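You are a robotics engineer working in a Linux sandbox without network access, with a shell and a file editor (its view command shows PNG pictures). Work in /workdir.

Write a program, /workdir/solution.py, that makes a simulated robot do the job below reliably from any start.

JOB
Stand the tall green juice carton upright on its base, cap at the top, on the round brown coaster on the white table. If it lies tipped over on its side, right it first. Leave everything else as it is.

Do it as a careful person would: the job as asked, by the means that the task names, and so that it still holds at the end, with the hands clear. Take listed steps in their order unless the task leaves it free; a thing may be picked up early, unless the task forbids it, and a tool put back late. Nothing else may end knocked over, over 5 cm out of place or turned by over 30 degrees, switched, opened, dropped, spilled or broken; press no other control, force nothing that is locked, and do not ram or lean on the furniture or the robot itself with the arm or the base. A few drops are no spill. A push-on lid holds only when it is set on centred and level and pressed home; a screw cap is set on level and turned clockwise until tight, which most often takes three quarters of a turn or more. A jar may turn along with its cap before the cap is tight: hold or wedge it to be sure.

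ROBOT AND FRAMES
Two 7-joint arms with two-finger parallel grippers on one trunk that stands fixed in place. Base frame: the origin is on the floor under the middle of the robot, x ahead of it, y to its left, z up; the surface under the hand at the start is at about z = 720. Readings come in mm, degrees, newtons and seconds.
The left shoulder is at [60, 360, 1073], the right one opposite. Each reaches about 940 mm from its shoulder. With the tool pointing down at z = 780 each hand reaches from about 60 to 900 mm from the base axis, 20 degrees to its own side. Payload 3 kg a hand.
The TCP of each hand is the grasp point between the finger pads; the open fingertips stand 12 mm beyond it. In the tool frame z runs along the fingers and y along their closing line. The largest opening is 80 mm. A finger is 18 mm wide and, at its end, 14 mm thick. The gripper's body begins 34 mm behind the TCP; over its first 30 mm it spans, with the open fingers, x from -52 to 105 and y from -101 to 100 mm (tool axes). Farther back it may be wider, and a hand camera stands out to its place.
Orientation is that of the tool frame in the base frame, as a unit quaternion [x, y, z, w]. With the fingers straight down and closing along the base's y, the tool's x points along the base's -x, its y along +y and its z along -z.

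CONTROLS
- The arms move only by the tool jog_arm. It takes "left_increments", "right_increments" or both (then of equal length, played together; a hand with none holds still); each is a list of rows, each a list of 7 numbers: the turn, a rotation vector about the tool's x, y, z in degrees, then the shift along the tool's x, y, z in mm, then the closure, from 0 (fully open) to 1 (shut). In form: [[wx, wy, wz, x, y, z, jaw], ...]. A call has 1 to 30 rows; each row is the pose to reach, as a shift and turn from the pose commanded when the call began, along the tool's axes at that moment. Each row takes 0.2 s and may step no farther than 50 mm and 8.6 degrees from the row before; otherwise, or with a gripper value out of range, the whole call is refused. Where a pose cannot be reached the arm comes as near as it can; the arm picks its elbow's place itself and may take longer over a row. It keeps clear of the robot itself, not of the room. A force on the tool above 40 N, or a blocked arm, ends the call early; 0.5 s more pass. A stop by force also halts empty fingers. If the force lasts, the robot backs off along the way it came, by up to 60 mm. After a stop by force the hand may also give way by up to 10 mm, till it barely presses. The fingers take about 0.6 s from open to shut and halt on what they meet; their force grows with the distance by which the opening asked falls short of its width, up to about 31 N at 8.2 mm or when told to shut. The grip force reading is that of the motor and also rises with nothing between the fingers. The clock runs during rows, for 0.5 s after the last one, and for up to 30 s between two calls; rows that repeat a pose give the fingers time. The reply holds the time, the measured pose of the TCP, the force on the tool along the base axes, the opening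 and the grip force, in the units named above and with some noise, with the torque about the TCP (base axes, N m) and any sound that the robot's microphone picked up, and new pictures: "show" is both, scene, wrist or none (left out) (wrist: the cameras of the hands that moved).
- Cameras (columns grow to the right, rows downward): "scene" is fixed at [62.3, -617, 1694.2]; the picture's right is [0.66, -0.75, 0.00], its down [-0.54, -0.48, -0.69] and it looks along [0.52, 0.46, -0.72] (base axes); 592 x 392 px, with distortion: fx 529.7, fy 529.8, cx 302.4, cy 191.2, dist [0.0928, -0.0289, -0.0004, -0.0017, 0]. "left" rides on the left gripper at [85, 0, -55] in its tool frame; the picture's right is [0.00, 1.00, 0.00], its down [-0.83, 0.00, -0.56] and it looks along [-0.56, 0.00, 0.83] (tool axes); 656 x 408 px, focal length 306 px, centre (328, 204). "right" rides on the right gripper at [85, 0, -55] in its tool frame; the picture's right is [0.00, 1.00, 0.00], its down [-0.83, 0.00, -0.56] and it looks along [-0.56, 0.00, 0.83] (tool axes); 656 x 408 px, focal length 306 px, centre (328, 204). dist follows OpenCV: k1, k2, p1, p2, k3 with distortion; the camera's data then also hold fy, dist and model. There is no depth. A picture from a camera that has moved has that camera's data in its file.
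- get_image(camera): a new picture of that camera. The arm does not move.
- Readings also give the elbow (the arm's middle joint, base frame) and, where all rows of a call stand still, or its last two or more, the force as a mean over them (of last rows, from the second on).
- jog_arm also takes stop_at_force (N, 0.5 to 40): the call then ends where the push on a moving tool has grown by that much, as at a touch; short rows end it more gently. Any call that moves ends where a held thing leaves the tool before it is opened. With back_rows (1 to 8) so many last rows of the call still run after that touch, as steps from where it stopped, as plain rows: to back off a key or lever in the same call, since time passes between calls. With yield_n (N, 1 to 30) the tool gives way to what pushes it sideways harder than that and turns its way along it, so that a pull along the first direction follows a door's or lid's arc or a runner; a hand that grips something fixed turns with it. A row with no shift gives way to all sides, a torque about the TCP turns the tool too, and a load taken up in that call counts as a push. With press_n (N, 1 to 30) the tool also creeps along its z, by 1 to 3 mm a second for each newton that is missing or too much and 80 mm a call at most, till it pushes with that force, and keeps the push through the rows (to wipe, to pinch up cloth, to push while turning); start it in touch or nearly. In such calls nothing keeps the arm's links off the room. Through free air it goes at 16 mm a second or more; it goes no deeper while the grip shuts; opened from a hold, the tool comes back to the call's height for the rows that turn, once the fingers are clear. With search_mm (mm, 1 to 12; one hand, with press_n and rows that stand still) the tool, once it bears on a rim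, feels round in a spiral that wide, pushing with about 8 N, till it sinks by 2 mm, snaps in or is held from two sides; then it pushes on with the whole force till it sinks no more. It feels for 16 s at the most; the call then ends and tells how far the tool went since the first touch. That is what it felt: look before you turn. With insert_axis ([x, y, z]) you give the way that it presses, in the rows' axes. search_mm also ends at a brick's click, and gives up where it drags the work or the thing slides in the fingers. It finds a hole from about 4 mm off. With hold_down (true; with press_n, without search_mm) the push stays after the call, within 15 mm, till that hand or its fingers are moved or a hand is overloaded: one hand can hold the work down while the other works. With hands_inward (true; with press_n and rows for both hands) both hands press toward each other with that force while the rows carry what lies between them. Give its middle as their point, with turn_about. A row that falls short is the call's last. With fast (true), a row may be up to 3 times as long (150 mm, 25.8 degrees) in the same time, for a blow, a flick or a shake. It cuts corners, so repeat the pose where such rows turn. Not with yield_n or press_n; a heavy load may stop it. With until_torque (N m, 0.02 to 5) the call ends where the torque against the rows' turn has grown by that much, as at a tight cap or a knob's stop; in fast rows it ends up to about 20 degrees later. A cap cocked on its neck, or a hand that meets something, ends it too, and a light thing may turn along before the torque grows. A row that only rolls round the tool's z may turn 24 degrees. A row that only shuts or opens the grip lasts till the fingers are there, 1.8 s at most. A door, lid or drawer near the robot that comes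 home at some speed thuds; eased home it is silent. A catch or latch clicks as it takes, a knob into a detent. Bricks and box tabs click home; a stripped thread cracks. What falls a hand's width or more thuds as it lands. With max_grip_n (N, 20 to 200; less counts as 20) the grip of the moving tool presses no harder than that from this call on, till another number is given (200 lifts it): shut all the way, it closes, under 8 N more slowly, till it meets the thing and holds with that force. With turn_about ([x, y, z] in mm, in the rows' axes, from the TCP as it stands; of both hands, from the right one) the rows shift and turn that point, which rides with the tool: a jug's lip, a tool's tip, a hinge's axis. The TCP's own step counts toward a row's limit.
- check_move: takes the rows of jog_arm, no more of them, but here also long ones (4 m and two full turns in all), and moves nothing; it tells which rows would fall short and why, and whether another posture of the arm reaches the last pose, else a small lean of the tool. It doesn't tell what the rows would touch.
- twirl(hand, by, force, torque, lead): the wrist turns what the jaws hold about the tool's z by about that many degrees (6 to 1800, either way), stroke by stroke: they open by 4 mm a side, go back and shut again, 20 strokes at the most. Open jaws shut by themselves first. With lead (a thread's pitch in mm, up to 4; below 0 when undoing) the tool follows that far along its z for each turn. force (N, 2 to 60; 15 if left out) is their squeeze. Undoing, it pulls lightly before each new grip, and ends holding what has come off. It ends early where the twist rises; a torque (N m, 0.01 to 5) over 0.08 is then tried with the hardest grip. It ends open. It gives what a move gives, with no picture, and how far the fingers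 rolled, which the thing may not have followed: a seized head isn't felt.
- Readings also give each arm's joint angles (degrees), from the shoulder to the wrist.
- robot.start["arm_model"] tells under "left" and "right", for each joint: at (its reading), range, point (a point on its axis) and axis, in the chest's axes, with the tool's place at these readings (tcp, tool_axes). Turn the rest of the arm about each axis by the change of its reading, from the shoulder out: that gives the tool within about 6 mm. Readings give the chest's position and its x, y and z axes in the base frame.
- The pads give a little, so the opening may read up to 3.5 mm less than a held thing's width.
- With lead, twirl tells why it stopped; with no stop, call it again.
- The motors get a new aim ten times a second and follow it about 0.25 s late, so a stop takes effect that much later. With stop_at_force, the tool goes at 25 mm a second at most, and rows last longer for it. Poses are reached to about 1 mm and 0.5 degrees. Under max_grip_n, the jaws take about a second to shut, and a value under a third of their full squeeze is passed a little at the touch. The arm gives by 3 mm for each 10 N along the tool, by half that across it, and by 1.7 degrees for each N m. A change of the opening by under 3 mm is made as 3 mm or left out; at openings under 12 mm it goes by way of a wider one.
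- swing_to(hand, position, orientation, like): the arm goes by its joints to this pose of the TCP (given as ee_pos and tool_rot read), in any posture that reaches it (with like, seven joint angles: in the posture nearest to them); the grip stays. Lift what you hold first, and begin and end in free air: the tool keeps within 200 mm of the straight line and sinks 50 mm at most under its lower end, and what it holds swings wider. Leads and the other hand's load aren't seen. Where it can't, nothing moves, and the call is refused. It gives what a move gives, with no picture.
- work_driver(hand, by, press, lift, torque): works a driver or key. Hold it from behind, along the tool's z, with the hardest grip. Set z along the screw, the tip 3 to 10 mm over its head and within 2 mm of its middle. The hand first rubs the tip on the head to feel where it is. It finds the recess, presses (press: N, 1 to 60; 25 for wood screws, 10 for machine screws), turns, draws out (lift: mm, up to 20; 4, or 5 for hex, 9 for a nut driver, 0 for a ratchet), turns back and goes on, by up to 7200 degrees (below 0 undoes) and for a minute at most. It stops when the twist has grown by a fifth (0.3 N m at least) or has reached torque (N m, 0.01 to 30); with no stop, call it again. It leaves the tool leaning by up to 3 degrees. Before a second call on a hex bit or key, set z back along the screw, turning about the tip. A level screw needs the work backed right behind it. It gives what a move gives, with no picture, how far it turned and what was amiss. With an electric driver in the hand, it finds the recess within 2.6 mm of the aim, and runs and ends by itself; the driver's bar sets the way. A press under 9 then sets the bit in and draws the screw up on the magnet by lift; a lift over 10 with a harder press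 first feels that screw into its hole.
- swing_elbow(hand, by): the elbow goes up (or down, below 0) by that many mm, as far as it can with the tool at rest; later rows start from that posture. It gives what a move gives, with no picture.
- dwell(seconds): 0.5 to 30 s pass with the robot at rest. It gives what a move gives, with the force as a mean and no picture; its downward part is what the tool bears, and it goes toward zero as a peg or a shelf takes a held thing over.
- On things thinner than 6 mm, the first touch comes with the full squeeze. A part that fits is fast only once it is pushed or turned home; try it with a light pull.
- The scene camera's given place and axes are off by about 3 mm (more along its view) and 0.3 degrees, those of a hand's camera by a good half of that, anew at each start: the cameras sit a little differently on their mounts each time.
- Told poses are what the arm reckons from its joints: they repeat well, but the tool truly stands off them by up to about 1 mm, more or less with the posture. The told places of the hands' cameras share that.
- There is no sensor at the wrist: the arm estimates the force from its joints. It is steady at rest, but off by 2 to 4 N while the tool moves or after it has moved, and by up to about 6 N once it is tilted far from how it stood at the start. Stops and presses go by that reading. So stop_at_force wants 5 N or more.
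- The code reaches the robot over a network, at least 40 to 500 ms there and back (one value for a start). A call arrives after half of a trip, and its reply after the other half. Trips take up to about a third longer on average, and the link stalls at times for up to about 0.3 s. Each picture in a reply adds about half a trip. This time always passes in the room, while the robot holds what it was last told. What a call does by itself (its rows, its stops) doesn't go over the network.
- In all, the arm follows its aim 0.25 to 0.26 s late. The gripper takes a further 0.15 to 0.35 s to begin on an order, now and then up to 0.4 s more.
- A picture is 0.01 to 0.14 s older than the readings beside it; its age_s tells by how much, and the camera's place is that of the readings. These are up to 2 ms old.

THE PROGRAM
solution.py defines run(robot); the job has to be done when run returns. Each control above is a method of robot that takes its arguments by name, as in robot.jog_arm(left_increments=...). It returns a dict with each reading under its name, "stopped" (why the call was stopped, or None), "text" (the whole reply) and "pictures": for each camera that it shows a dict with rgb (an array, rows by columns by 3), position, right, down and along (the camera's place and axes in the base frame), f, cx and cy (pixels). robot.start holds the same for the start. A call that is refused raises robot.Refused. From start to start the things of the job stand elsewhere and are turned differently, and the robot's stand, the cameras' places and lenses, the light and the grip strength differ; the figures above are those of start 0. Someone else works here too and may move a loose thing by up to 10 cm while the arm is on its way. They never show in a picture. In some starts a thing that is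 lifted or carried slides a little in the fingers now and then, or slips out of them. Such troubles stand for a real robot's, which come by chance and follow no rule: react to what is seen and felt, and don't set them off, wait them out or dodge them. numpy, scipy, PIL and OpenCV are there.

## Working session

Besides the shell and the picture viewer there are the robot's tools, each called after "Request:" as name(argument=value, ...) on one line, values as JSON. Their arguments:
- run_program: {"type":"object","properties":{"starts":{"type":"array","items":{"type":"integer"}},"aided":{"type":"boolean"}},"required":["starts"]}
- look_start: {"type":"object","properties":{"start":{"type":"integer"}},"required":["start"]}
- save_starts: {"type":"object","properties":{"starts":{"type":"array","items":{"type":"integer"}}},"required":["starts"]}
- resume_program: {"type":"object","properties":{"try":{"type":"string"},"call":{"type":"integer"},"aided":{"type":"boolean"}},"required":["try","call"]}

Start 0 reads:
time_s: 0.0
left_ee_pos: [541.3, 204.7, 1054.6]
left_tool_rot: [0.0, 1.0, 0.0, 0.0]
left_wrist_force: [0.0, 0.0, 0.0]
left_torque: [0.0, 0.0, 0.0]
left_gripper_width: 80.0
left_grasp_force: 0.0
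left_joint angles: [12.2, -6.1, 5.6, 128.2, 0.7, 57.9, 17.4]
left_elbow: [105.0, 342.0, 1395.9]
right_ee_pos: [580.9, -280.3, 1078.1]
right_tool_rot: [0.001, 1.0, 0.0, 0.0]
right_wrist_force: [0.0, 0.0, 0.0]
right_torque: [0.0, 0.0, 0.0]
right_gripper_width: 80.0
right_grasp_force: 0.1
right_joint angles: [5.7, -3.8, 3.0, 121.9, 0.2, 61.8, 8.6]
right_elbow: [120.9, -349.9, 1394.2]
chest position: [0.1, 0.0, 1073.0]
chest axes: [[1.0, -0.0002, 0.0], [0.0002, 1.0, 0.0], [0.0, 0.0, 1.0]]
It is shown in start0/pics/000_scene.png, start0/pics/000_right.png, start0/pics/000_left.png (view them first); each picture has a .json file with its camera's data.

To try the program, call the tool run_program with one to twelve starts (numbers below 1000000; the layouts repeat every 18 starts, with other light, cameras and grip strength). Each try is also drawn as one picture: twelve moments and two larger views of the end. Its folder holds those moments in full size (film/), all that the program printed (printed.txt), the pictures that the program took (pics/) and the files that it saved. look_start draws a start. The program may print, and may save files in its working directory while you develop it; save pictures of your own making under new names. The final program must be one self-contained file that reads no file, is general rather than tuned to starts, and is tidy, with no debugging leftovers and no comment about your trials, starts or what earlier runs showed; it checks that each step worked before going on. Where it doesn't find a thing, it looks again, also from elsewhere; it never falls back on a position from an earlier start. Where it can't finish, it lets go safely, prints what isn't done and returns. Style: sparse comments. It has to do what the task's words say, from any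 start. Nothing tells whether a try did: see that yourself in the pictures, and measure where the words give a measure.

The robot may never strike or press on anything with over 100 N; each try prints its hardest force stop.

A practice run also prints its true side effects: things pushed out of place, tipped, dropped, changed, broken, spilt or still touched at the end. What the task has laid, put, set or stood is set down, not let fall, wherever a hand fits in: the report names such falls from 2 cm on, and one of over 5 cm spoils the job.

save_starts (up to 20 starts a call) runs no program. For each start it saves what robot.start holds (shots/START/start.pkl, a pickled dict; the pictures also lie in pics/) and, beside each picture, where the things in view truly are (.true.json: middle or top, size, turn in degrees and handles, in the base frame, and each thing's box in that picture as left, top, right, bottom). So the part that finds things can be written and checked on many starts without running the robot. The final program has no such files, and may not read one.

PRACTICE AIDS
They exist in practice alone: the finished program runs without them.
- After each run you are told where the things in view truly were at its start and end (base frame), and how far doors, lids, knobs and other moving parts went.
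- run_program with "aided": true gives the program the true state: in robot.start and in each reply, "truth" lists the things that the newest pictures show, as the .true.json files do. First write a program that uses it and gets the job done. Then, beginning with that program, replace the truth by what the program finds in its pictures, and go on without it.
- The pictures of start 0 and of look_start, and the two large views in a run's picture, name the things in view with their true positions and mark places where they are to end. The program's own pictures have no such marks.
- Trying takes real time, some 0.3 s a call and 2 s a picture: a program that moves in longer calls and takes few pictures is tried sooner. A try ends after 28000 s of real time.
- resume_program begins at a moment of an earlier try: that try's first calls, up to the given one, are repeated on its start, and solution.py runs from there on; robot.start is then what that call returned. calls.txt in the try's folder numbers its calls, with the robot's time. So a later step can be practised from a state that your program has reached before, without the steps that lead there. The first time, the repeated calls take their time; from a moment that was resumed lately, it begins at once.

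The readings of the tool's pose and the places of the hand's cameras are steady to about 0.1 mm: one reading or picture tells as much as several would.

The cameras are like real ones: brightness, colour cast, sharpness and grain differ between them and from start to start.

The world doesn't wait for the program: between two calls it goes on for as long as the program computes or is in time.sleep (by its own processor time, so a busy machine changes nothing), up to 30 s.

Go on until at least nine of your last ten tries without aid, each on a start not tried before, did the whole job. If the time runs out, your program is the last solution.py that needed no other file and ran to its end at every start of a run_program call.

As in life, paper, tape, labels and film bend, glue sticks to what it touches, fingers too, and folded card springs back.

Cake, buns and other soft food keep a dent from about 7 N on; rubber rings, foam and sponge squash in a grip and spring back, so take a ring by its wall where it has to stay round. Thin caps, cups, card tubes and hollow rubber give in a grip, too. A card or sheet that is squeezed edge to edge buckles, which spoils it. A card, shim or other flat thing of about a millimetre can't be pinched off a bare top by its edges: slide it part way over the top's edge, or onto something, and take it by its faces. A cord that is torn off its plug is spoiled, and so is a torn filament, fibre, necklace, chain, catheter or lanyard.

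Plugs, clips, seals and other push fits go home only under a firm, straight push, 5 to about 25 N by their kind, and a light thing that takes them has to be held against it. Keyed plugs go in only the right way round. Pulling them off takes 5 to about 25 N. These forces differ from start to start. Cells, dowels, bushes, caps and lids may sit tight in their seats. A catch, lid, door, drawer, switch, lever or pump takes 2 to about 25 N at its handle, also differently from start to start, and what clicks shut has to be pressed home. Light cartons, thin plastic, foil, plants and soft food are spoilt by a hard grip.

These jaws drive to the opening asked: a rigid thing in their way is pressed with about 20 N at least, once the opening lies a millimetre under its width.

```bash
cd /workdir; ls -laR . | head -50; cat start0/pics/*.json; python3 -c "import cv2, scipy, numpy; print(cv2.__version__, scipy.__version__, numpy.__version__)"; nproc; free -g
```

```text
.:
total 16
drwxr-xr-x  4 agent agent 4096 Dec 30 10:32 .
drwxr-xr-x 22 root  root  4096 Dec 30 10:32 ..
drwxr-xr-x  2 agent agent 4096 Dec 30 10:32 pics
drwxr-xr-x  3 agent agent 4096 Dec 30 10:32 start0

./pics:
total 8
drwxr-xr-x 2 agent agent 4096 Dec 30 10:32 .
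drwxr-xr-x 4 agent agent 4096 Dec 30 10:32 ..

./start0:
total 12
drwxr-xr-x 3 agent agent 4096 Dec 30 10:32 .
drwxr-xr-x 4 agent agent 4096 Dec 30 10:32 ..
drwxr-xr-x 2 agent agent 4096 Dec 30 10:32 pics

./start0/pics:
total 1036
drwxr-xr-x 2 agent agent   4096 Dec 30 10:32 .
drwxr-xr-x 3 agent agent   4096 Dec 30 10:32 ..
-rw-r--r-- 1 agent agent    188 Jan  1  1970 000_left.json
-rw-r--r-- 1 agent agent 339664 Jan  1  1970 000_left.png
-rw-r--r-- 1 agent agent    196 Jan  1  1970 000_right.json
-rw-r--r-- 1 agent agent 350303 Jan  1  1970 000_right.png
-rw-r--r-- 1 agent agent    275 Jan  1  1970 000_scene.json
-rw-r--r-- 1 agent agent 347161 Jan  1  1970 000_scene.png
{"position": [455.7, 204.4, 1109.7], "right": [-0.0002, 1.0, -0.0], "down": [0.8267, 0.0002, 0.5626], "along": [0.5626, 0.0, -0.8267], "f": 305.5, "cx": 328.0, "cy": 204.0, "age_s": 0.032}{"position": [496.7, -280.4, 1132.9], "right": [0.0012, 1.0, -0.0002], "down": [0.8262, -0.0009, 0.5633], "along": [0.5633, -0.0008, -0.8262], "f": 305.5, "cx": 328.0, "cy": 204.0, "age_s": 0.048}{"position": [62.3, -617.0, 1694.2], "right": [0.6589, -0.7523, 0.0], "down": [-0.5435, -0.476, -0.6914], "along": [0.5201, 0.4556, -0.7224], "f": 529.7, "cx": 302.4, "cy": 191.2, "fy": 529.8, "dist": [0.0928, -0.0289, -0.0004, -0.0017, 0], "model": "radial", "age_s": 0.043}4.12.0 1.16.1 2.3.5
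2
               total        used        free      shared  buff/cache   available
Mem:               3           0           3           0           0           3
Swap:              0           0           0
```

View /workdir/start0/pics/000_scene.png

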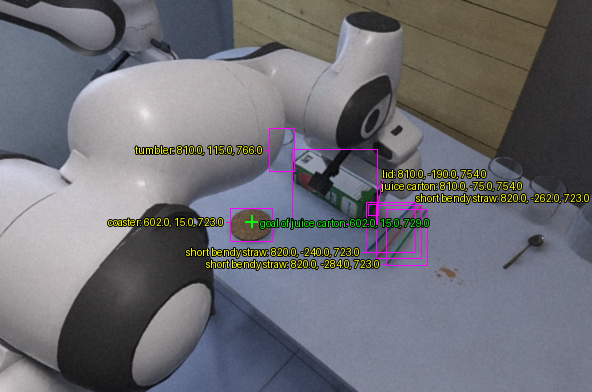

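View /workdir/start0/pics/000_right.png

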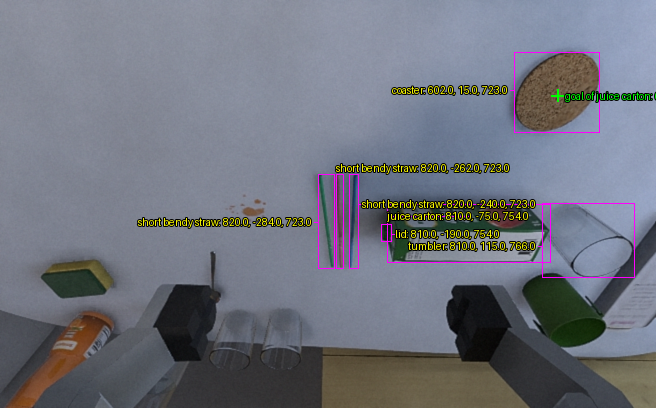

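View /workdir/start0/pics/000_left.png

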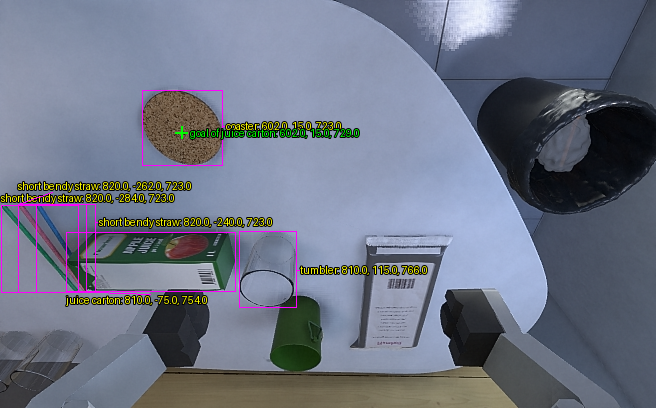

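Request:
save_starts(starts=[0,1,2,3,4,5,6,7,8,9,10,11,12,13,14,15,16,17])

```text
shots/0: start.pkl, pics/000_scene.true.json, pics/000_right.true.json, pics/000_left.true.json
shots/1: start.pkl, pics/000_scene.true.json, pics/000_right.true.json, pics/000_left.true.json
shots/2: start.pkl, pics/000_scene.true.json, pics/000_right.true.json, pics/000_left.true.json
shots/3: start.pkl, pics/000_scene.true.json, pics/000_right.true.json, pics/000_left.true.json
shots/4: start.pkl, pics/000_scene.true.json, pics/000_right.true.json, pics/000_left.true.json
shots/5: start.pkl, pics/000_scene.true.json, pics/000_right.true.json, pics/000_left.true.json
shots/6: start.pkl, pics/000_scene.true.json, pics/000_right.true.json, pics/000_left.true.json
shots/7: start.pkl, pics/000_scene.true.json, pics/000_right.true.json, pics/000_left.true.json
shots/8: start.pkl, pics/000_scene.true.json, pics/000_right.true.json, pics/000_left.true.json
shots/9: start.pkl, pics/000_scene.true.json, pics/000_right.true.json, pics/000_left.true.json
shots/10: start.pkl, pics/000_scene.true.json, pics/000_right.true.json, pics/000_left.true.json
shots/11: start.pkl, pics/000_scene.true.json, pics/000_right.true.json, pics/000_left.true.json
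shots/12: start.pkl, pics/000_scene.true.json, pics/000_right.true.json, pics/000_left.true.json
shots/13: start.pkl, pics/000_scene.true.json, pics/000_right.true.json, pics/000_left.true.json
shots/14: start.pkl, pics/000_scene.true.json, pics/000_right.true.json, pics/000_left.true.json
shots/15: start.pkl, pics/000_scene.true.json, pics/000_right.true.json, pics/000_left.true.json
shots/16: start.pkl, pics/000_scene.true.json, pics/000_right.true.json, pics/000_left.true.json
shots/17: start.pkl, pics/000_scene.true.json, pics/000_right.true.json, pics/000_left.true.json
```

```bash
cd /workdir; ls -R shots/0; cat shots/0/pics/000_scene.true.json; echo; python3 -c "
import pickle
d=pickle.load(open('shots/0/start.pkl','rb'))
for k,v in d.items():
    if k=='pictures':
        for c,p in v.items(): print(c,{a:(b.shape if a=='rgb' else b) for a,b in p.items()})
    else: print(k,':',v)
"
```

```text
shots/0:
pics
start.pkl

shots/0/pics:
000_left.json
000_left.png
000_left.true.json
000_right.json
000_right.png
000_right.true.json
000_scene.json
000_scene.png
000_scene.true.json
{"time_s": 0.0, "things": [{"name": "juice carton", "centre": [810.0, -75.0, 754.0], "size": [69.0, 69.0, 233.0], "yaw": 98.0, "tilt": 90, "foot_top_z": [719.0, 789.0], "box": [292, 149, 377, 224]}, {"name": "coaster", "centre": [602.0, 15.0, 723.0], "size": [100.0, 100.0, 6.0], "yaw": 157.0, "tilt": 0, "foot_top_z": [720.0, 726.0], "box": [230, 208, 272, 241]}, {"name": "lid", "centre": [810.0, -190.0, 754.0], "size": [27.0, 27.0, 11.0], "yaw": 98.0, "tilt": 90, "foot_top_z": [740.0, 767.0], "box": [368, 204, 378, 215]}, {"name": "tumbler", "centre": [810.0, 115.0, 766.0], "size": [80.0, 78.0, 92.0], "yaw": -90.0, "tilt": 0, "foot_top_z": [720.0, 812.0], "box": [269, 128, 294, 171]}, {"name":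 "short bendy straw", "centre": [820.0, -284.0, 723.0], "size": [197.0, 6.0, 6.0], "yaw": 6.0, "tilt": 0, "foot_top_z": [721.0, 726.0], "box": [386, 209, 427, 265]}, {"name": "short bendy straw", "centre": [820.0, -262.0, 723.0], "size": [197.0, 6.0, 6.0], "yaw": 3.0, "tilt": 0, "foot_top_z": [721.0, 726.0], "box": [376, 205, 421, 258]}, {"name": "short bendy straw", "centre": [820.0, -240.0, 723.0], "size": [197.0, 6.0, 6.0], "yaw": 0.0, "tilt": 0, "foot_top_z": [721.0, 726.0], "box": [366, 202, 415, 252]}]}
stopped : None
text : time_s: 0.0
left_ee_pos: [541.3, 204.7, 1054.6]
left_tool_rot: [0.0, 1.0, 0.0, 0.0]
left_wrist_force: [0.0, 0.0, 0.0]
left_torque: [0.0, 0.0, 0.0]
left_gripper_width: 80.0
left_grasp_force: 0.0
left_joint angles: [12.2, -6.1, 5.6, 128.2, 0.7, 57.9, 17.4]
left_elbow: [105.0, 342.0, 1395.9]
right_ee_pos: [580.9, -280.3, 1078.1]
right_tool_rot: [0.001, 1.0, 0.0, 0.0]
right_wrist_force: [0.0, 0.0, 0.0]
right_torque: [0.0, 0.0, 0.0]
right_gripper_width: 80.0
right_grasp_force: 0.1
right_joint angles: [5.7, -3.8, 3.0, 121.9, 0.2, 61.8, 8.6]
right_elbow: [120.9, -349.9, 1394.2]
chest position: [0.1, 0.0, 1073.0]
chest axes: [[1.0, -0.0002, 0.0], [0.0002, 1.0, 0.0], [0.0, 0.0, 1.0]]
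time_s : 0.0
left_ee_pos : [541.3, 204.7, 1054.6]
left_tool_rot : [0.0, 1.0, 0.0, 0.0]
left_wrist_force : [0.0, 0.0, 0.0]
left_torque : [0.0, 0.0, 0.0]
left_gripper_width : 80.0
left_grasp_force : 0.0
left_joint angles : [12.2, -6.1, 5.6, 128.2, 0.7, 57.9, 17.4]
left_elbow : [105.0, 342.0, 1395.9]
right_ee_pos : [580.9, -280.3, 1078.1]
right_tool_rot : [0.001, 1.0, 0.0, 0.0]
right_wrist_force : [0.0, 0.0, 0.0]
right_torque : [0.0, 0.0, 0.0]
right_gripper_width : 80.0
right_grasp_force : 0.1
right_joint angles : [5.7, -3.8, 3.0, 121.9, 0.2, 61.8, 8.6]
right_elbow : [120.9, -349.9, 1394.2]
chest position : [0.1, 0.0, 1073.0]
chest axes : [[1.0, -0.0002, 0.0], [0.0002, 1.0, 0.0], [0.0, 0.0, 1.0]]
scene {'position': array([  62.3, -617. , 1694.2]), 'right': array([ 0.6589, -0.7523,  0.    ]), 'down': array([-0.5435, -0.476 , -0.6914]), 'along': array([ 0.5201,  0.4556, -0.7224]), 'f': 529.7, 'cx': 302.4, 'cy': 191.2, 'fy': 529.8, 'dist': array([ 0.0928, -0.0289, -0.0004, -0.0017,  0.    ]), 'model': 'radial', 'age_s': 0.043, 'rgb': (392, 592, 3)}
right {'position': array([ 496.7, -280.4, 1132.9]), 'right': array([ 1.2e-03,  1.0e+00, -2.0e-04]), 'down': array([ 0.8262, -0.0009,  0.5633]), 'along': array([ 5.633e-01, -8.000e-04, -8.262e-01]), 'f': 305.5, 'cx': 328.0, 'cy': 204.0, 'age_s': 0.048, 'rgb': (408, 656, 3)}
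left {'position': array([ 455.7,  204.4, 1109.7]), 'right': array([-2.e-04,  1.e+00, -0.e+00]), 'down': array([8.267e-01, 2.000e-04, 5.626e-01]), 'along': array([ 0.5626,  0.    , -0.8267]), 'f': 305.5, 'cx': 328.0, 'cy': 204.0, 'age_s': 0.032, 'rgb': (408, 656, 3)}
arm_model : {'left': {'at': [12.17, -6.08, 5.58, 128.16, 0.68, 57.92, 17.39], 'range': [[-164.0, 164.0], [-99.0, 99.0], [-164.0, 164.0], [6.0, 174.0], [-164.0, 164.0], [-33.0, 179.0], [-209.0, 119.0]], 'point': [[60.0, 360.0, 0.0], [60.0, 360.0, 0.0], [27.3, 367.1, 314.2], [105.4, 342.0, 322.9], [457.4, 231.0, 188.7], [457.4, 231.0, 188.7], [541.4, 204.8, 81.7]], 'axis': [[0.0, 0.0, -1.0], [0.2108, 0.9775, 0.0], [0.1036, -0.0223, -0.9944], [0.3043, 0.9525, 0.0103], [-0.8086, 0.2526, 0.5315], [0.2983, 0.9545, 0.0002], [0.0004, -0.0004, 1.0]], 'slides': [False, False, False, False, False, False, False], 'tcp': [541.3, 204.8, -18.3], 'tool_axes': [[-1.0, -0.0006, 0.0004], [-0.0006, 1.0, 0.0004], [-0.0004, 0.0004, -1.0]]}, 'right': {'at': [5.66, -3.78, 2.98, 121.93, 0.24, 61.81, 8.57], 'range': [[-164.0, 164.0], [-99.0, 99.0], [-164.0, 164.0], [6.0, 174.0], [-164.0, 164.0], [-33.0, 179.0], [-209.0, 119.0]], 'point': [[60.0, -360.0, 0.0], [60.0, -360.0, 0.0], [39.3, -362.1, 315.3], [120.7, -349.7, 320.7], [493.9, -293.3, 212.3], [493.9, -293.3, 212.3], [581.0, -280.2, 105.3]], 'axis': [[0.0, 0.0, 1.0], [-0.0987, 0.9951, 0.0], [-0.0655, -0.0065, 0.9978], [-0.1502, 0.9886, -0.0034], [0.8719, 0.1309, -0.4719], [-0.1483, 0.989, 0.0003], [0.0006, 0.0004, -1.0]], 'slides': [False, False, False, False, False, False, False], 'tcp': [581.1, -280.2, 5.3], 'tool_axes': [[-1.0, 0.0007, -0.0006], [0.0007, 1.0, 0.0004], [0.0006, 0.0004, -1.0]]}}
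```

```bash
cd /workdir; python3 -c "
import json,pickle
for s in range(18):
    th={}
    for c in ['scene','left','right']:
        for t in json.load(open(f'shots/{s}/pics/000_{c}.true.json'))['things']:
            th[(t['name'],tuple(t['centre']))]=t
    d=pickle.load(open(f'shots/{s}/start.pkl','rb'))
    print('---',s,d['left_ee_pos'],d['right_ee_pos'],d['chest position'],d['pictures']['scene']['position'],d['pictures']['scene']['rgb'].shape,d['pictures']['left']['rgb'].shape,d['pictures']['left']['f'])
    for t in th.values():
        print('   ',t['name'],t['centre'],t['size'],t['yaw'],t['tilt'],t['foot_top_z'])
"
python3 -c "
import cv2,numpy as np
for g in range(0,18,3):
    rows=[]
    for s in range(g,g+3):
        ims=[cv2.imread(f'/workdir/shots/{s}/pics/000_{c}.png') for c in ['scene','left','right']]
        ims=[cv2.resize(i,(int(i.shape[1]*408/i.shape[0]),408)) for i in ims]
        r=np.hstack(ims); r=cv2.resize(r,(1920,408))
        cv2.putText(r,str(s),(5,25),0,1,(0,255,255),2)
        rows.append(r)
    cv2.imwrite(f'/tmp/m{g}.png',np.vstack(rows))
"
```

```text
--- 0 [541.3, 204.7, 1054.6] [580.9, -280.3, 1078.1] [0.1, 0.0, 1073.0] [  62.3 -617.  1694.2] (392, 592, 3) (408, 656, 3) 305.5
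    juice carton [810.0, -75.0, 754.0] [69.0, 69.0, 233.0] 98.0 90 [719.0, 789.0]
    coaster [602.0, 15.0, 723.0] [100.0, 100.0, 6.0] 157.0 0 [720.0, 726.0]
    lid [810.0, -190.0, 754.0] [27.0, 27.0, 11.0] 98.0 90 [740.0, 767.0]
    tumbler [810.0, 115.0, 766.0] [80.0, 78.0, 92.0] -90.0 0 [720.0, 812.0]
    short bendy straw [820.0, -284.0, 723.0] [197.0, 6.0, 6.0] 6.0 0 [721.0, 726.0]
    short bendy straw [820.0, -262.0, 723.0] [197.0, 6.0, 6.0] 3.0 0 [721.0, 726.0]
    short bendy straw [820.0, -240.0, 723.0] [197.0, 6.0, 6.0] 0.0 0 [721.0, 726.0]
--- 1 [558.0, 114.4, 1072.4] [518.2, -347.5, 981.2] [0.1, 0.1, 1073.1] [   94.9 -1247.2  1717.2] (392, 592, 3) (408, 656, 3) 305.5
    juice carton [810.0, -125.0, 754.0] [69.0, 69.0, 233.0] 98.0 90 [719.0, 789.0]
    coaster [721.0, -198.0, 723.0] [100.0, 100.0, 6.0] -109.0 0 [720.0, 726.0]
    lid [810.0, -240.0, 754.0] [27.0, 27.0, 11.0] 98.0 90 [740.0, 767.0]
    short bendy straw [820.0, -334.0, 723.0] [197.0, 6.0, 6.0] 6.0 0 [721.0, 726.0]
    short bendy straw [820.0, -312.0, 723.0] [197.0, 6.0, 6.0] 3.0 0 [721.0, 726.0]
    short bendy straw [820.0, -290.0, 723.0] [197.0, 6.0, 6.0] 0.0 0 [721.0, 726.0]
    tumbler [810.0, 65.0, 766.0] [80.0, 78.0, 92.0] -90.0 0 [720.0, 812.0]
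--- 2 [615.5, 117.2, 1070.8] [485.8, -260.1, 1061.7] [-0.1, 0.1, 1073.0] [ -76. -871. 1344.] (392, 592, 3) (408, 656, 3) 305.5
    juice carton [710.0, -125.0, 754.0] [69.0, 69.0, 233.0] 98.0 90 [719.0, 789.0]
    coaster [571.0, -44.0, 723.0] [100.0, 100.0, 6.0] 150.0 0 [720.0, 726.0]
    tumbler [710.0, 65.0, 766.0] [80.0, 78.0, 92.0] -90.0 0 [720.0, 812.0]Traceback (most recent call last):
  File "<string>", line 11, in <module>
    print('   ',t['name'],t['centre'],t['size'],t['yaw'],t['tilt'],t['foot_top_z'])
                                      ~^^^^^^^^
KeyError: 'size'
```

View /tmp/m0.png

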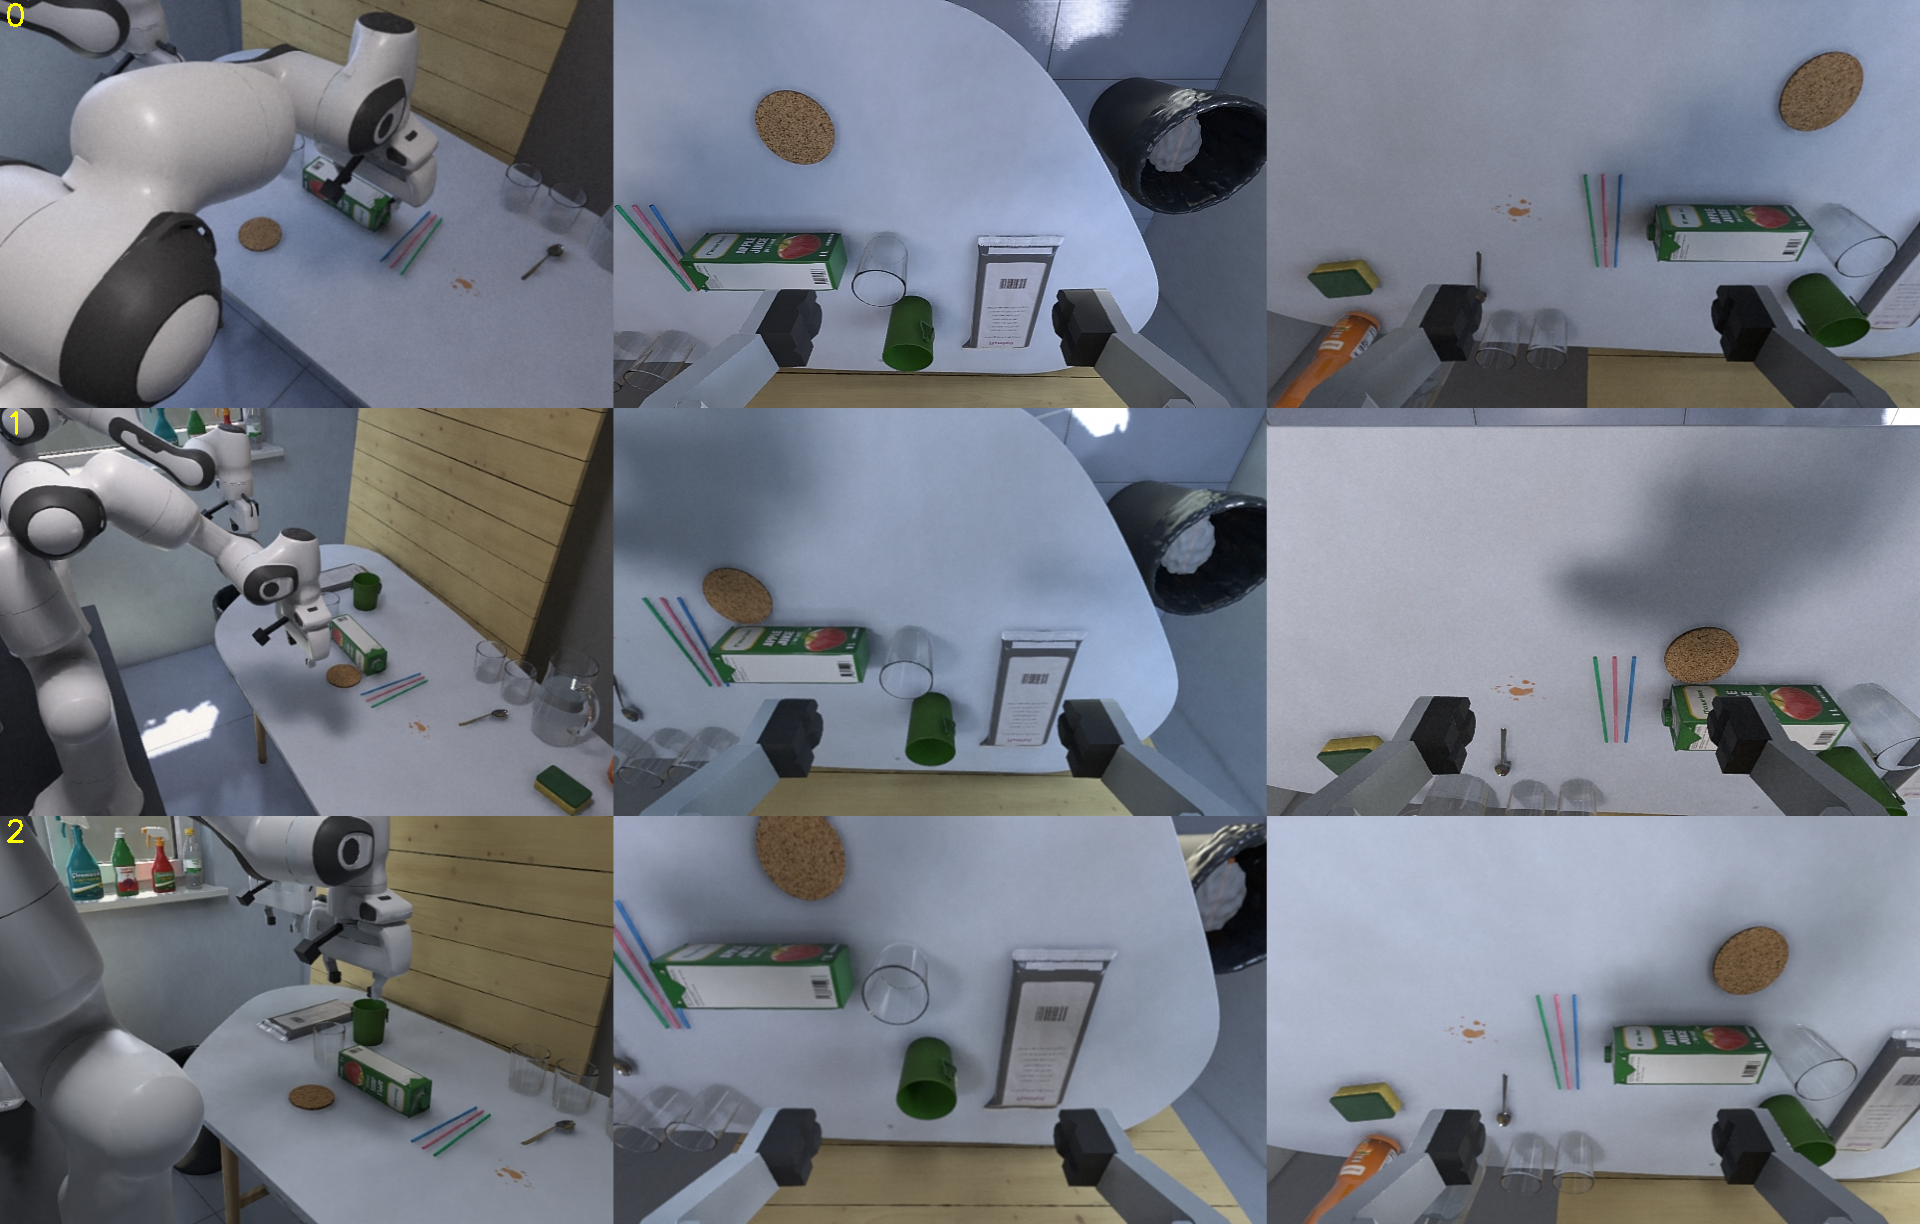

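```bash
cd /workdir; python3 -c "
import json,pickle
for s in range(18):
    th={}
    for c in ['scene','left','right']:
        for t in json.load(open(f'shots/{s}/pics/000_{c}.true.json'))['things']:
            th[(t['name'],str(t.get('centre',t.get('top'))))]=t
    d=pickle.load(open(f'shots/{s}/start.pkl','rb'))
    print('---',s,d['left_ee_pos'],d['right_ee_pos'],d['chest position'],d['pictures']['scene']['position'],d['pictures']['scene']['rgb'].shape,d['pictures']['left']['rgb'].shape,d['pictures']['left']['f'])
    for t in th.values():
        if 'straw' in t['name']: continue
        print('   ',{k:v for k,v in t.items() if k!='box'})
"
```

```text
--- 0 [541.3, 204.7, 1054.6] [580.9, -280.3, 1078.1] [0.1, 0.0, 1073.0] [  62.3 -617.  1694.2] (392, 592, 3) (408, 656, 3) 305.5
    {'name': 'juice carton', 'centre': [810.0, -75.0, 754.0], 'size': [69.0, 69.0, 233.0], 'yaw': 98.0, 'tilt': 90, 'foot_top_z': [719.0, 789.0]}
    {'name': 'coaster', 'centre': [602.0, 15.0, 723.0], 'size': [100.0, 100.0, 6.0], 'yaw': 157.0, 'tilt': 0, 'foot_top_z': [720.0, 726.0]}
    {'name': 'lid', 'centre': [810.0, -190.0, 754.0], 'size': [27.0, 27.0, 11.0], 'yaw': 98.0, 'tilt': 90, 'foot_top_z': [740.0, 767.0]}
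    {'name': 'tumbler', 'centre': [810.0, 115.0, 766.0], 'size': [80.0, 78.0, 92.0], 'yaw': -90.0, 'tilt': 0, 'foot_top_z': [720.0, 812.0]}
--- 1 [558.0, 114.4, 1072.4] [518.2, -347.5, 981.2] [0.1, 0.1, 1073.1] [   94.9 -1247.2  1717.2] (392, 592, 3) (408, 656, 3) 305.5
    {'name': 'juice carton', 'centre': [810.0, -125.0, 754.0], 'size': [69.0, 69.0, 233.0], 'yaw': 98.0, 'tilt': 90, 'foot_top_z': [719.0, 789.0]}
    {'name': 'coaster', 'centre': [721.0, -198.0, 723.0], 'size': [100.0, 100.0, 6.0], 'yaw': -109.0, 'tilt': 0, 'foot_top_z': [720.0, 726.0]}
    {'name': 'lid', 'centre': [810.0, -240.0, 754.0], 'size': [27.0, 27.0, 11.0], 'yaw': 98.0, 'tilt': 90, 'foot_top_z': [740.0, 767.0]}
    {'name': 'tumbler', 'centre': [810.0, 65.0, 766.0], 'size': [80.0, 78.0, 92.0], 'yaw': -90.0, 'tilt': 0, 'foot_top_z': [720.0, 812.0]}
--- 2 [615.5, 117.2, 1070.8] [485.8, -260.1, 1061.7] [-0.1, 0.1, 1073.0] [ -76. -871. 1344.] (392, 592, 3) (408, 656, 3) 305.5
    {'name': 'juice carton', 'centre': [710.0, -125.0, 754.0], 'size': [69.0, 69.0, 233.0], 'yaw': 98.0, 'tilt': 90, 'foot_top_z': [719.0, 789.0]}
    {'name': 'coaster', 'centre': [571.0, -44.0, 723.0], 'size': [100.0, 100.0, 6.0], 'yaw': 150.0, 'tilt': 0, 'foot_top_z': [720.0, 726.0]}
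    {'name': 'tumbler', 'centre': [710.0, 65.0, 766.0], 'size': [80.0, 78.0, 92.0], 'yaw': -90.0, 'tilt': 0, 'foot_top_z': [720.0, 812.0]}
    {'name': 'near loop of the green cup', 'centre': [842.0, 131.0, 793.0], 'moves': 'turns', 'axis': [0.69, 0.72, 0.0], 'pivot': [842.0, 131.0, 808.0], 'now': 0.0, 'shut_open': [0.0, 160.0]}
    {'name': 'lid', 'centre': [710.0, -240.0, 754.0], 'size': [27.0, 27.0, 11.0], 'yaw': 98.0, 'tilt': 90, 'foot_top_z': [740.0, 767.0]}
    {'name': 'far loop of the green cup', 'centre': [910.0, 65.0, 793.0], 'moves': 'turns', 'axis': [-0.69, -0.72, 0.0], 'pivot': [910.0, 65.0, 808.0], 'now': 0.0, 'shut_open': [0.0, 160.0]}
--- 3 [407.5, 52.5, 1051.8] [535.0, -348.6, 1043.1] [-0.1, -0.0, 1072.7] [ 303.2 -748.8 1272.2] (392, 592, 3) (408, 656, 3) 305.5
    {'name': 'juice carton', 'centre': [760.0, -125.0, 754.0], 'size': [69.0, 69.0, 233.0], 'yaw': 98.0, 'tilt': 90, 'foot_top_z': [719.0, 789.0]}
    {'name': 'coaster', 'centre': [641.0, -192.0, 723.0], 'size': [100.0, 100.0, 6.0], 'yaw': 79.0, 'tilt': 0, 'foot_top_z': [720.0, 726.0]}
    {'name': 'lid', 'centre': [760.0, -240.0, 754.0], 'size': [27.0, 27.0, 11.0], 'yaw': 98.0, 'tilt': 90, 'foot_top_z': [740.0, 767.0]}
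--- 4 [561.7, 199.5, 1027.6] [517.9, -334.6, 978.0] [-0.1, 0.0, 1072.9] [ 300.6 -173.9 1620.1] (392, 592, 3) (408, 656, 3) 305.5
    {'name': 'juice carton', 'centre': [760.0, -75.0, 754.0], 'size': [69.0, 69.0, 233.0], 'yaw': 98.0, 'tilt': 90, 'foot_top_z': [719.0, 789.0]}
    {'name': 'coaster', 'centre': [532.0, -52.0, 723.0], 'size': [100.0, 100.0, 6.0], 'yaw': -101.0, 'tilt': 0, 'foot_top_z': [720.0, 726.0]}
    {'name': 'tumbler', 'centre': [760.0, 115.0, 766.0], 'size': [80.0, 78.0, 92.0], 'yaw': -90.0, 'tilt': 0, 'foot_top_z': [720.0, 812.0]}
    {'name': 'lid', 'centre': [760.0, -189.0, 754.0], 'size': [27.0, 27.0, 11.0], 'yaw': 98.0, 'tilt': 90, 'foot_top_z': [740.0, 767.0]}
    {'name': 'near loop of the green cup', 'centre': [892.0, 181.0, 793.0], 'moves': 'turns', 'axis': [0.69, 0.72, 0.0], 'pivot': [892.0, 181.0, 808.0], 'now': 0.0, 'shut_open': [0.0, 160.0]}
--- 5 [626.8, 299.4, 1058.1] [544.4, -279.1, 1006.7] [-0.1, 0.2, 1073.0] [ 205.4  573.7 1278.1] (392, 592, 3) (408, 656, 3) 305.5
    {'name': 'juice carton', 'centre': [760.0, -75.0, 754.0], 'size': [69.0, 69.0, 233.0], 'yaw': 98.0, 'tilt': 90, 'foot_top_z': [719.0, 789.0]}
    {'name': 'coaster', 'centre': [639.0, -4.0, 723.0], 'size': [100.0, 100.0, 6.0], 'yaw': -5.0, 'tilt': 0, 'foot_top_z': [720.0, 726.0]}
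    {'name': 'lid', 'centre': [760.0, -190.0, 754.0], 'size': [27.0, 27.0, 11.0], 'yaw': 98.0, 'tilt': 90, 'foot_top_z': [740.0, 767.0]}
    {'name': 'tumbler', 'centre': [760.0, 115.0, 766.0], 'size': [80.0, 78.0, 92.0], 'yaw': -90.0, 'tilt': 0, 'foot_top_z': [720.0, 812.0]}
    {'name': 'near loop of the green cup', 'centre': [892.0, 181.0, 793.0], 'moves': 'turns', 'axis': [0.69, 0.72, 0.0], 'pivot': [892.0, 181.0, 808.0], 'now': 0.0, 'shut_open': [0.0, 160.0]}
--- 6 [622.9, 111.6, 994.5] [540.6, -294.0, 1000.7] [0.2, 0.2, 1072.9] [ 229.4  -87.2 1596.8] (392, 592, 3) (408, 656, 3) 305.5
    {'name': 'juice carton', 'centre': [760.0, -75.0, 754.0], 'size': [69.0, 69.0, 233.0], 'yaw': 98.0, 'tilt': 90, 'foot_top_z': [719.0, 789.0]}
    {'name': 'coaster', 'centre': [522.0, -102.0, 723.0], 'size': [100.0, 100.0, 6.0], 'yaw': -102.0, 'tilt': 0, 'foot_top_z': [720.0, 726.0]}
    {'name': 'tumbler', 'centre': [760.0, 115.0, 766.0], 'size': [80.0, 78.0, 92.0], 'yaw': -90.0, 'tilt': 0, 'foot_top_z': [720.0, 812.0]}
    {'name': 'near loop of the green cup', 'centre': [892.0, 181.0, 793.0], 'moves': 'turns', 'axis': [0.69, 0.72, 0.0], 'pivot': [892.0, 181.0, 808.0], 'now': 0.0, 'shut_open': [0.0, 160.0]}
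    {'name': 'lid', 'centre': [760.0, -189.0, 754.0], 'size': [27.0, 27.0, 11.0], 'yaw': 98.0, 'tilt': 90, 'foot_top_z': [740.0, 767.0]}
    {'name': 'far loop of the green cup', 'centre': [960.0, 115.0, 793.0], 'moves': 'turns', 'axis': [-0.69, -0.72, 0.0], 'pivot': [960.0, 115.0, 808.0], 'now': 0.0, 'shut_open': [0.0, 160.0]}
    {'name': 'teaspoon', 'centre': [796.0, -420.0, 727.0], 'size': [140.0, 29.0, 14.0], 'yaw': -10.0, 'tilt': 0, 'foot_top_z': [720.0, 734.0], 'handles': [[777.0, -417.0, 727.0]]}
--- 7 [480.4, 70.2, 1021.4] [493.5, -324.5, 1046.1] [-0.0, -0.1, 1072.9] [ -54.9 -910.3 1455.7] (392, 592, 3) (408, 656, 3) 305.5
    {'name': 'juice carton', 'centre': [710.0, -125.0, 754.0], 'size': [69.0, 69.0, 233.0], 'yaw': 98.0, 'tilt': 90, 'foot_top_z': [719.0, 789.0]}
    {'name': 'coaster', 'centre': [486.0, -120.0, 723.0], 'size': [100.0, 100.0, 6.0], 'yaw': -65.0, 'tilt': 0, 'foot_top_z': [720.0, 726.0]}
    {'name': 'tumbler', 'centre': [710.0, 65.0, 766.0], 'size': [80.0, 78.0, 92.0], 'yaw': -90.0, 'tilt': 0, 'foot_top_z': [720.0, 812.0]}
    {'name': 'lid', 'centre': [710.0, -240.0, 754.0], 'size': [27.0, 27.0, 11.0], 'yaw': 98.0, 'tilt': 90, 'foot_top_z': [740.0, 767.0]}
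    {'name': 'near loop of the green cup', 'centre': [842.0, 131.0, 793.0], 'moves': 'turns', 'axis': [0.69, 0.72, 0.0], 'pivot': [842.0, 131.0, 808.0], 'now': 0.0, 'shut_open': [0.0, 160.0]}
--- 8 [633.7, 187.6, 1003.2] [585.1, -348.7, 1004.0] [-0.0, 0.0, 1072.9] [ 104.6 -535.4 1299.4] (392, 592, 3) (408, 656, 3) 305.5
    {'name': 'juice carton', 'centre': [760.0, -75.0, 754.0], 'size': [69.0, 69.0, 233.0], 'yaw': 98.0, 'tilt': 90, 'foot_top_z': [719.0, 789.0]}
    {'name': 'coaster', 'centre': [552.0, -67.0, 723.0], 'size': [100.0, 100.0, 6.0], 'yaw': 83.0, 'tilt': 0, 'foot_top_z': [720.0, 726.0]}
    {'name': 'tumbler', 'centre': [760.0, 115.0, 766.0], 'size': [80.0, 78.0, 92.0], 'yaw': -90.0, 'tilt': 0, 'foot_top_z': [720.0, 812.0]}
    {'name': 'near loop of the green cup', 'centre': [892.0, 181.0, 793.0], 'moves': 'turns', 'axis': [0.69, 0.72, 0.0], 'pivot': [892.0, 181.0, 808.0], 'now': 0.0, 'shut_open': [0.0, 160.0]}
    {'name': 'lid', 'centre': [760.0, -189.0, 754.0], 'size': [27.0, 27.0, 11.0], 'yaw': 98.0, 'tilt': 90, 'foot_top_z': [740.0, 767.0]}
    {'name': 'far loop of the green cup', 'centre': [960.0, 115.0, 793.0], 'moves': 'turns', 'axis': [-0.69, -0.72, 0.0], 'pivot': [960.0, 115.0, 808.0], 'now': 0.0, 'shut_open': [0.0, 160.0]}
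--- 9 [481.7, 57.5, 981.2] [500.1, -416.4, 1014.8] [-0.1, -0.1, 1073.1] [  229.8 -1011.2  1491.2] (392, 592, 3) (408, 656, 3) 305.5
    {'name': 'juice carton', 'centre': [768.0, -184.0, 760.0], 'size': [69.0, 69.0, 233.0], 'yaw': -161.0, 'tilt': 88, 'foot_top_z': [718.0, 801.0]}
    {'name': 'coaster', 'centre': [723.0, -209.0, 724.0], 'size': [100.0, 100.0, 6.0], 'yaw': -60.0, 'tilt': 1, 'foot_top_z': [720.0, 728.0]}
    {'name': 'tumbler', 'centre': [760.0, 15.0, 766.0], 'size': [80.0, 78.0, 92.0], 'yaw': -90.0, 'tilt': 0, 'foot_top_z': [720.0, 812.0]}
    {'name': 'lid', 'centre': [768.0, -299.0, 763.0], 'size': [27.0, 27.0, 11.0], 'yaw': -161.0, 'tilt': 88, 'foot_top_z': [748.0, 778.0]}
--- 10 [657.0, 238.8, 1074.5] [625.5, -246.3, 1046.0] [0.1, 0.0, 1073.0] [  70.  -552.8 1223.3] (392, 592, 3) (408, 656, 3) 305.5
    {'name': 'juice carton', 'centre': [710.0, -75.0, 754.0], 'size': [69.0, 69.0, 233.0], 'yaw': 98.0, 'tilt': 90, 'foot_top_z': [719.0, 789.0]}
    {'name': 'coaster', 'centre': [541.0, -7.0, 723.0], 'size': [100.0, 100.0, 6.0], 'yaw': 156.0, 'tilt': 0, 'foot_top_z': [720.0, 726.0]}
    {'name': 'lid', 'centre': [710.0, -190.0, 754.0], 'size': [27.0, 27.0, 11.0], 'yaw': 98.0, 'tilt': 90, 'foot_top_z': [740.0, 767.0]}
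    {'name': 'near loop of the green cup', 'centre': [842.0, 181.0, 793.0], 'moves': 'turns', 'axis': [0.69, 0.72, 0.0], 'pivot': [842.0, 181.0, 808.0], 'now': 0.0, 'shut_open': [0.0, 160.0]}
    {'name': 'tumbler', 'centre': [710.0, 115.0, 766.0], 'size': [80.0, 78.0, 92.0], 'yaw': -90.0, 'tilt': 0, 'foot_top_z': [720.0, 812.0]}
    {'name': 'far loop of the green cup', 'centre': [910.0, 115.0, 793.0], 'moves': 'turns', 'axis': [-0.69, -0.72, 0.0], 'pivot': [910.0, 115.0, 808.0], 'now': 0.0, 'shut_open': [0.0, 160.0]}
--- 11 [536.0, 151.8, 1043.5] [500.3, -397.9, 1035.4] [0.0, -0.1, 1073.0] [ 110.8 -517.4 1357.8] (392, 592, 3) (408, 656, 3) 305.5
    {'name': 'juice carton', 'centre': [810.0, -125.0, 754.0], 'size': [69.0, 69.0, 233.0], 'yaw': 98.0, 'tilt': 90, 'foot_top_z': [719.0, 789.0]}
    {'name': 'coaster', 'centre': [578.0, -153.0, 723.0], 'size': [100.0, 100.0, 6.0], 'yaw': 24.0, 'tilt': 0, 'foot_top_z': [720.0, 726.0]}
    {'name': 'tumbler', 'centre': [810.0, 65.0, 766.0], 'size': [80.0, 78.0, 92.0], 'yaw': -90.0, 'tilt': 0, 'foot_top_z': [720.0, 812.0]}
    {'name': 'lid', 'centre': [810.0, -239.0, 754.0], 'size': [27.0, 27.0, 11.0], 'yaw': 98.0, 'tilt': 90, 'foot_top_z': [740.0, 767.0]}
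--- 12 [577.9, 179.0, 980.2] [485.1, -305.9, 992.1] [-0.1, 0.1, 1073.1] [ 377.8 -663.9 1266.4] (392, 592, 3) (408, 656, 3) 305.5
    {'name': 'juice carton', 'centre': [760.0, -125.0, 754.0], 'size': [69.0, 69.0, 233.0], 'yaw': 98.0, 'tilt': 90, 'foot_top_z': [719.0, 789.0]}
    {'name': 'coaster', 'centre': [664.0, -114.0, 723.0], 'size': [100.0, 100.0, 6.0], 'yaw': -143.0, 'tilt': 0, 'foot_top_z': [720.0, 726.0]}
    {'name': 'tumbler', 'centre': [760.0, 65.0, 766.0], 'size': [80.0, 78.0, 92.0], 'yaw': -90.0, 'tilt': 0, 'foot_top_z': [720.0, 812.0]}
    {'name': 'near loop of the green cup', 'centre': [892.0, 131.0, 793.0], 'moves': 'turns', 'axis': [0.69, 0.72, 0.0], 'pivot': [892.0, 131.0, 808.0], 'now': 0.0, 'shut_open': [0.0, 160.0]}
    {'name': 'lid', 'centre': [760.0, -240.0, 754.0], 'size': [27.0, 27.0, 11.0], 'yaw': 98.0, 'tilt': 90, 'foot_top_z': [740.0, 767.0]}
    {'name': 'far loop of the green cup', 'centre': [960.0, 65.0, 793.0], 'moves': 'turns', 'axis': [-0.69, -0.72, 0.0], 'pivot': [960.0, 65.0, 808.0], 'now': 0.0, 'shut_open': [0.0, 160.0]}
--- 13 [584.7, 252.5, 1021.4] [503.1, -239.7, 1043.6] [-0.0, 0.0, 1072.9] [-198.5 -953.8 1784.8] (392, 592, 3) (408, 656, 3) 305.5
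    {'name': 'juice carton', 'centre': [810.0, -75.0, 754.0], 'size': [69.0, 69.0, 233.0], 'yaw': 98.0, 'tilt': 90, 'foot_top_z': [719.0, 789.0]}
    {'name': 'coaster', 'centre': [622.0, -19.0, 723.0], 'size': [100.0, 100.0, 6.0], 'yaw': 79.0, 'tilt': 0, 'foot_top_z': [720.0, 726.0]}
    {'name': 'tumbler', 'centre': [810.0, 115.0, 766.0], 'size': [80.0, 78.0, 92.0], 'yaw': -90.0, 'tilt': 0, 'foot_top_z': [720.0, 812.0]}
    {'name': 'lid', 'centre': [810.0, -190.0, 754.0], 'size': [27.0, 27.0, 11.0], 'yaw': 98.0, 'tilt': 90, 'foot_top_z': [740.0, 767.0]}
    {'name': 'near loop of the green cup', 'centre': [942.0, 180.0, 793.0], 'moves': 'turns', 'axis': [0.69, 0.72, 0.0], 'pivot': [942.0, 181.0, 808.0], 'now': 0.0, 'shut_open': [0.0, 160.0]}
--- 14 [519.4, 95.4, 989.1] [473.7, -349.7, 1053.8] [-0.1, 0.0, 1073.1] [-587.1 -884.5 1397.4] (392, 592, 3) (408, 656, 3) 305.5
    {'name': 'juice carton', 'centre': [760.0, -125.0, 754.0], 'size': [69.0, 69.0, 233.0], 'yaw': 98.0, 'tilt': 90, 'foot_top_z': [719.0, 789.0]}
    {'name': 'coaster', 'centre': [671.0, -180.0, 723.0], 'size': [100.0, 100.0, 6.0], 'yaw': 93.0, 'tilt': 0, 'foot_top_z': [720.0, 726.0]}
    {'name': 'tumbler', 'centre': [760.0, 65.0, 766.0], 'size': [80.0, 78.0, 92.0], 'yaw': -90.0, 'tilt': 0, 'foot_top_z': [720.0, 812.0]}
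    {'name': 'near loop of the green cup', 'centre': [892.0, 131.0, 793.0], 'moves': 'turns', 'axis': [0.69, 0.72, 0.0], 'pivot': [892.0, 131.0, 808.0], 'now': 0.0, 'shut_open': [0.0, 160.0]}
    {'name': 'lid', 'centre': [760.0, -239.0, 754.0], 'size': [27.0, 27.0, 11.0], 'yaw': 98.0, 'tilt': 90, 'foot_top_z': [740.0, 767.0]}
--- 15 [635.5, 101.9, 1082.1] [489.0, -363.8, 1021.8] [-0.1, -0.0, 1073.0] [ 142.7 -615.6 1353.2] (392, 592, 3) (408, 656, 3) 305.5
    {'name': 'juice carton', 'centre': [710.0, -125.0, 754.0], 'size': [69.0, 69.0, 233.0], 'yaw': 98.0, 'tilt': 90, 'foot_top_z': [719.0, 789.0]}
    {'name': 'coaster', 'centre': [552.0, -118.0, 723.0], 'size': [100.0, 100.0, 6.0], 'yaw': -75.0, 'tilt': 0, 'foot_top_z': [720.0, 726.0]}
    {'name': 'tumbler', 'centre': [710.0, 65.0, 766.0], 'size': [80.0, 78.0, 92.0], 'yaw': -90.0, 'tilt': 0, 'foot_top_z': [720.0, 812.0]}
    {'name': 'near loop of the green cup', 'centre': [842.0, 131.0, 793.0], 'moves': 'turns', 'axis': [0.69, 0.72, 0.0], 'pivot': [842.0, 131.0, 808.0], 'now': 0.0, 'shut_open': [0.0, 160.0]}
    {'name': 'lid', 'centre': [710.0, -240.0, 754.0], 'size': [27.0, 27.0, 11.0], 'yaw': 98.0, 'tilt': 90, 'foot_top_z': [740.0, 767.0]}
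    {'name': 'far loop of the green cup', 'centre': [910.0, 65.0, 793.0], 'moves': 'turns', 'axis': [-0.69, -0.72, 0.0], 'pivot': [910.0, 65.0, 808.0], 'now': 0.0, 'shut_open': [0.0, 160.0]}
--- 16 [582.5, 169.2, 1081.7] [570.7, -352.0, 1054.4] [0.0, 0.1, 1072.9] [ 188.1 -590.5 1416.7] (392, 592, 3) (408, 656, 3) 305.5
    {'name': 'juice carton', 'centre': [710.0, -75.0, 754.0], 'size': [69.0, 69.0, 233.0], 'yaw': 98.0, 'tilt': 90, 'foot_top_z': [719.0, 789.0]}
    {'name': 'coaster', 'centre': [491.0, -121.0, 723.0], 'size': [100.0, 100.0, 6.0], 'yaw': -46.0, 'tilt': 0, 'foot_top_z': [720.0, 726.0]}
    {'name': 'tumbler', 'centre': [710.0, 115.0, 766.0], 'size': [80.0, 78.0, 92.0], 'yaw': -90.0, 'tilt': 0, 'foot_top_z': [720.0, 812.0]}
    {'name': 'lid', 'centre': [710.0, -190.0, 754.0], 'size': [27.0, 27.0, 11.0], 'yaw': 98.0, 'tilt': 90, 'foot_top_z': [740.0, 767.0]}
    {'name': 'near loop of the green cup', 'centre': [842.0, 181.0, 793.0], 'moves': 'turns', 'axis': [0.69, 0.72, 0.0], 'pivot': [842.0, 181.0, 808.0], 'now': 0.0, 'shut_open': [0.0, 160.0]}
    {'name': 'far loop of the green cup', 'centre': [910.0, 115.0, 793.0], 'moves': 'turns', 'axis': [-0.69, -0.72, 0.0], 'pivot': [910.0, 115.0, 808.0], 'now': 0.0, 'shut_open': [0.0, 160.0]}
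--- 17 [662.0, 199.5, 1060.2] [463.9, -252.2, 976.6] [0.1, -0.0, 1072.9] [ -86.7    8.1 1511.1] (392, 592, 3) (408, 656, 3) 305.5
    {'name': 'juice carton', 'centre': [760.0, -125.0, 754.0], 'size': [69.0, 69.0, 233.0], 'yaw': 98.0, 'tilt': 90, 'foot_top_z': [719.0, 789.0]}
    {'name': 'coaster', 'centre': [607.0, -36.0, 723.0], 'size': [100.0, 100.0, 6.0], 'yaw': 111.0, 'tilt': 0, 'foot_top_z': [720.0, 726.0]}
    {'name': 'tumbler', 'centre': [760.0, 65.0, 766.0], 'size': [80.0, 78.0, 92.0], 'yaw': -90.0, 'tilt': 0, 'foot_top_z': [720.0, 812.0]}
    {'name': 'near loop of the green cup', 'centre': [892.0, 131.0, 793.0], 'moves': 'turns', 'axis': [0.69, 0.72, 0.0], 'pivot': [892.0, 131.0, 808.0], 'now': 0.0, 'shut_open': [0.0, 160.0]}
    {'name': 'lid', 'centre': [760.0, -239.0, 754.0], 'size': [27.0, 27.0, 11.0], 'yaw': 98.0, 'tilt': 90, 'foot_top_z': [740.0, 767.0]}
    {'name': 'far loop of the green cup', 'centre': [960.0, 65.0, 793.0], 'moves': 'turns', 'axis': [-0.69, -0.72, 0.0], 'pivot': [960.0, 65.0, 808.0], 'now': 0.0, 'shut_open': [0.0, 160.0]}
```

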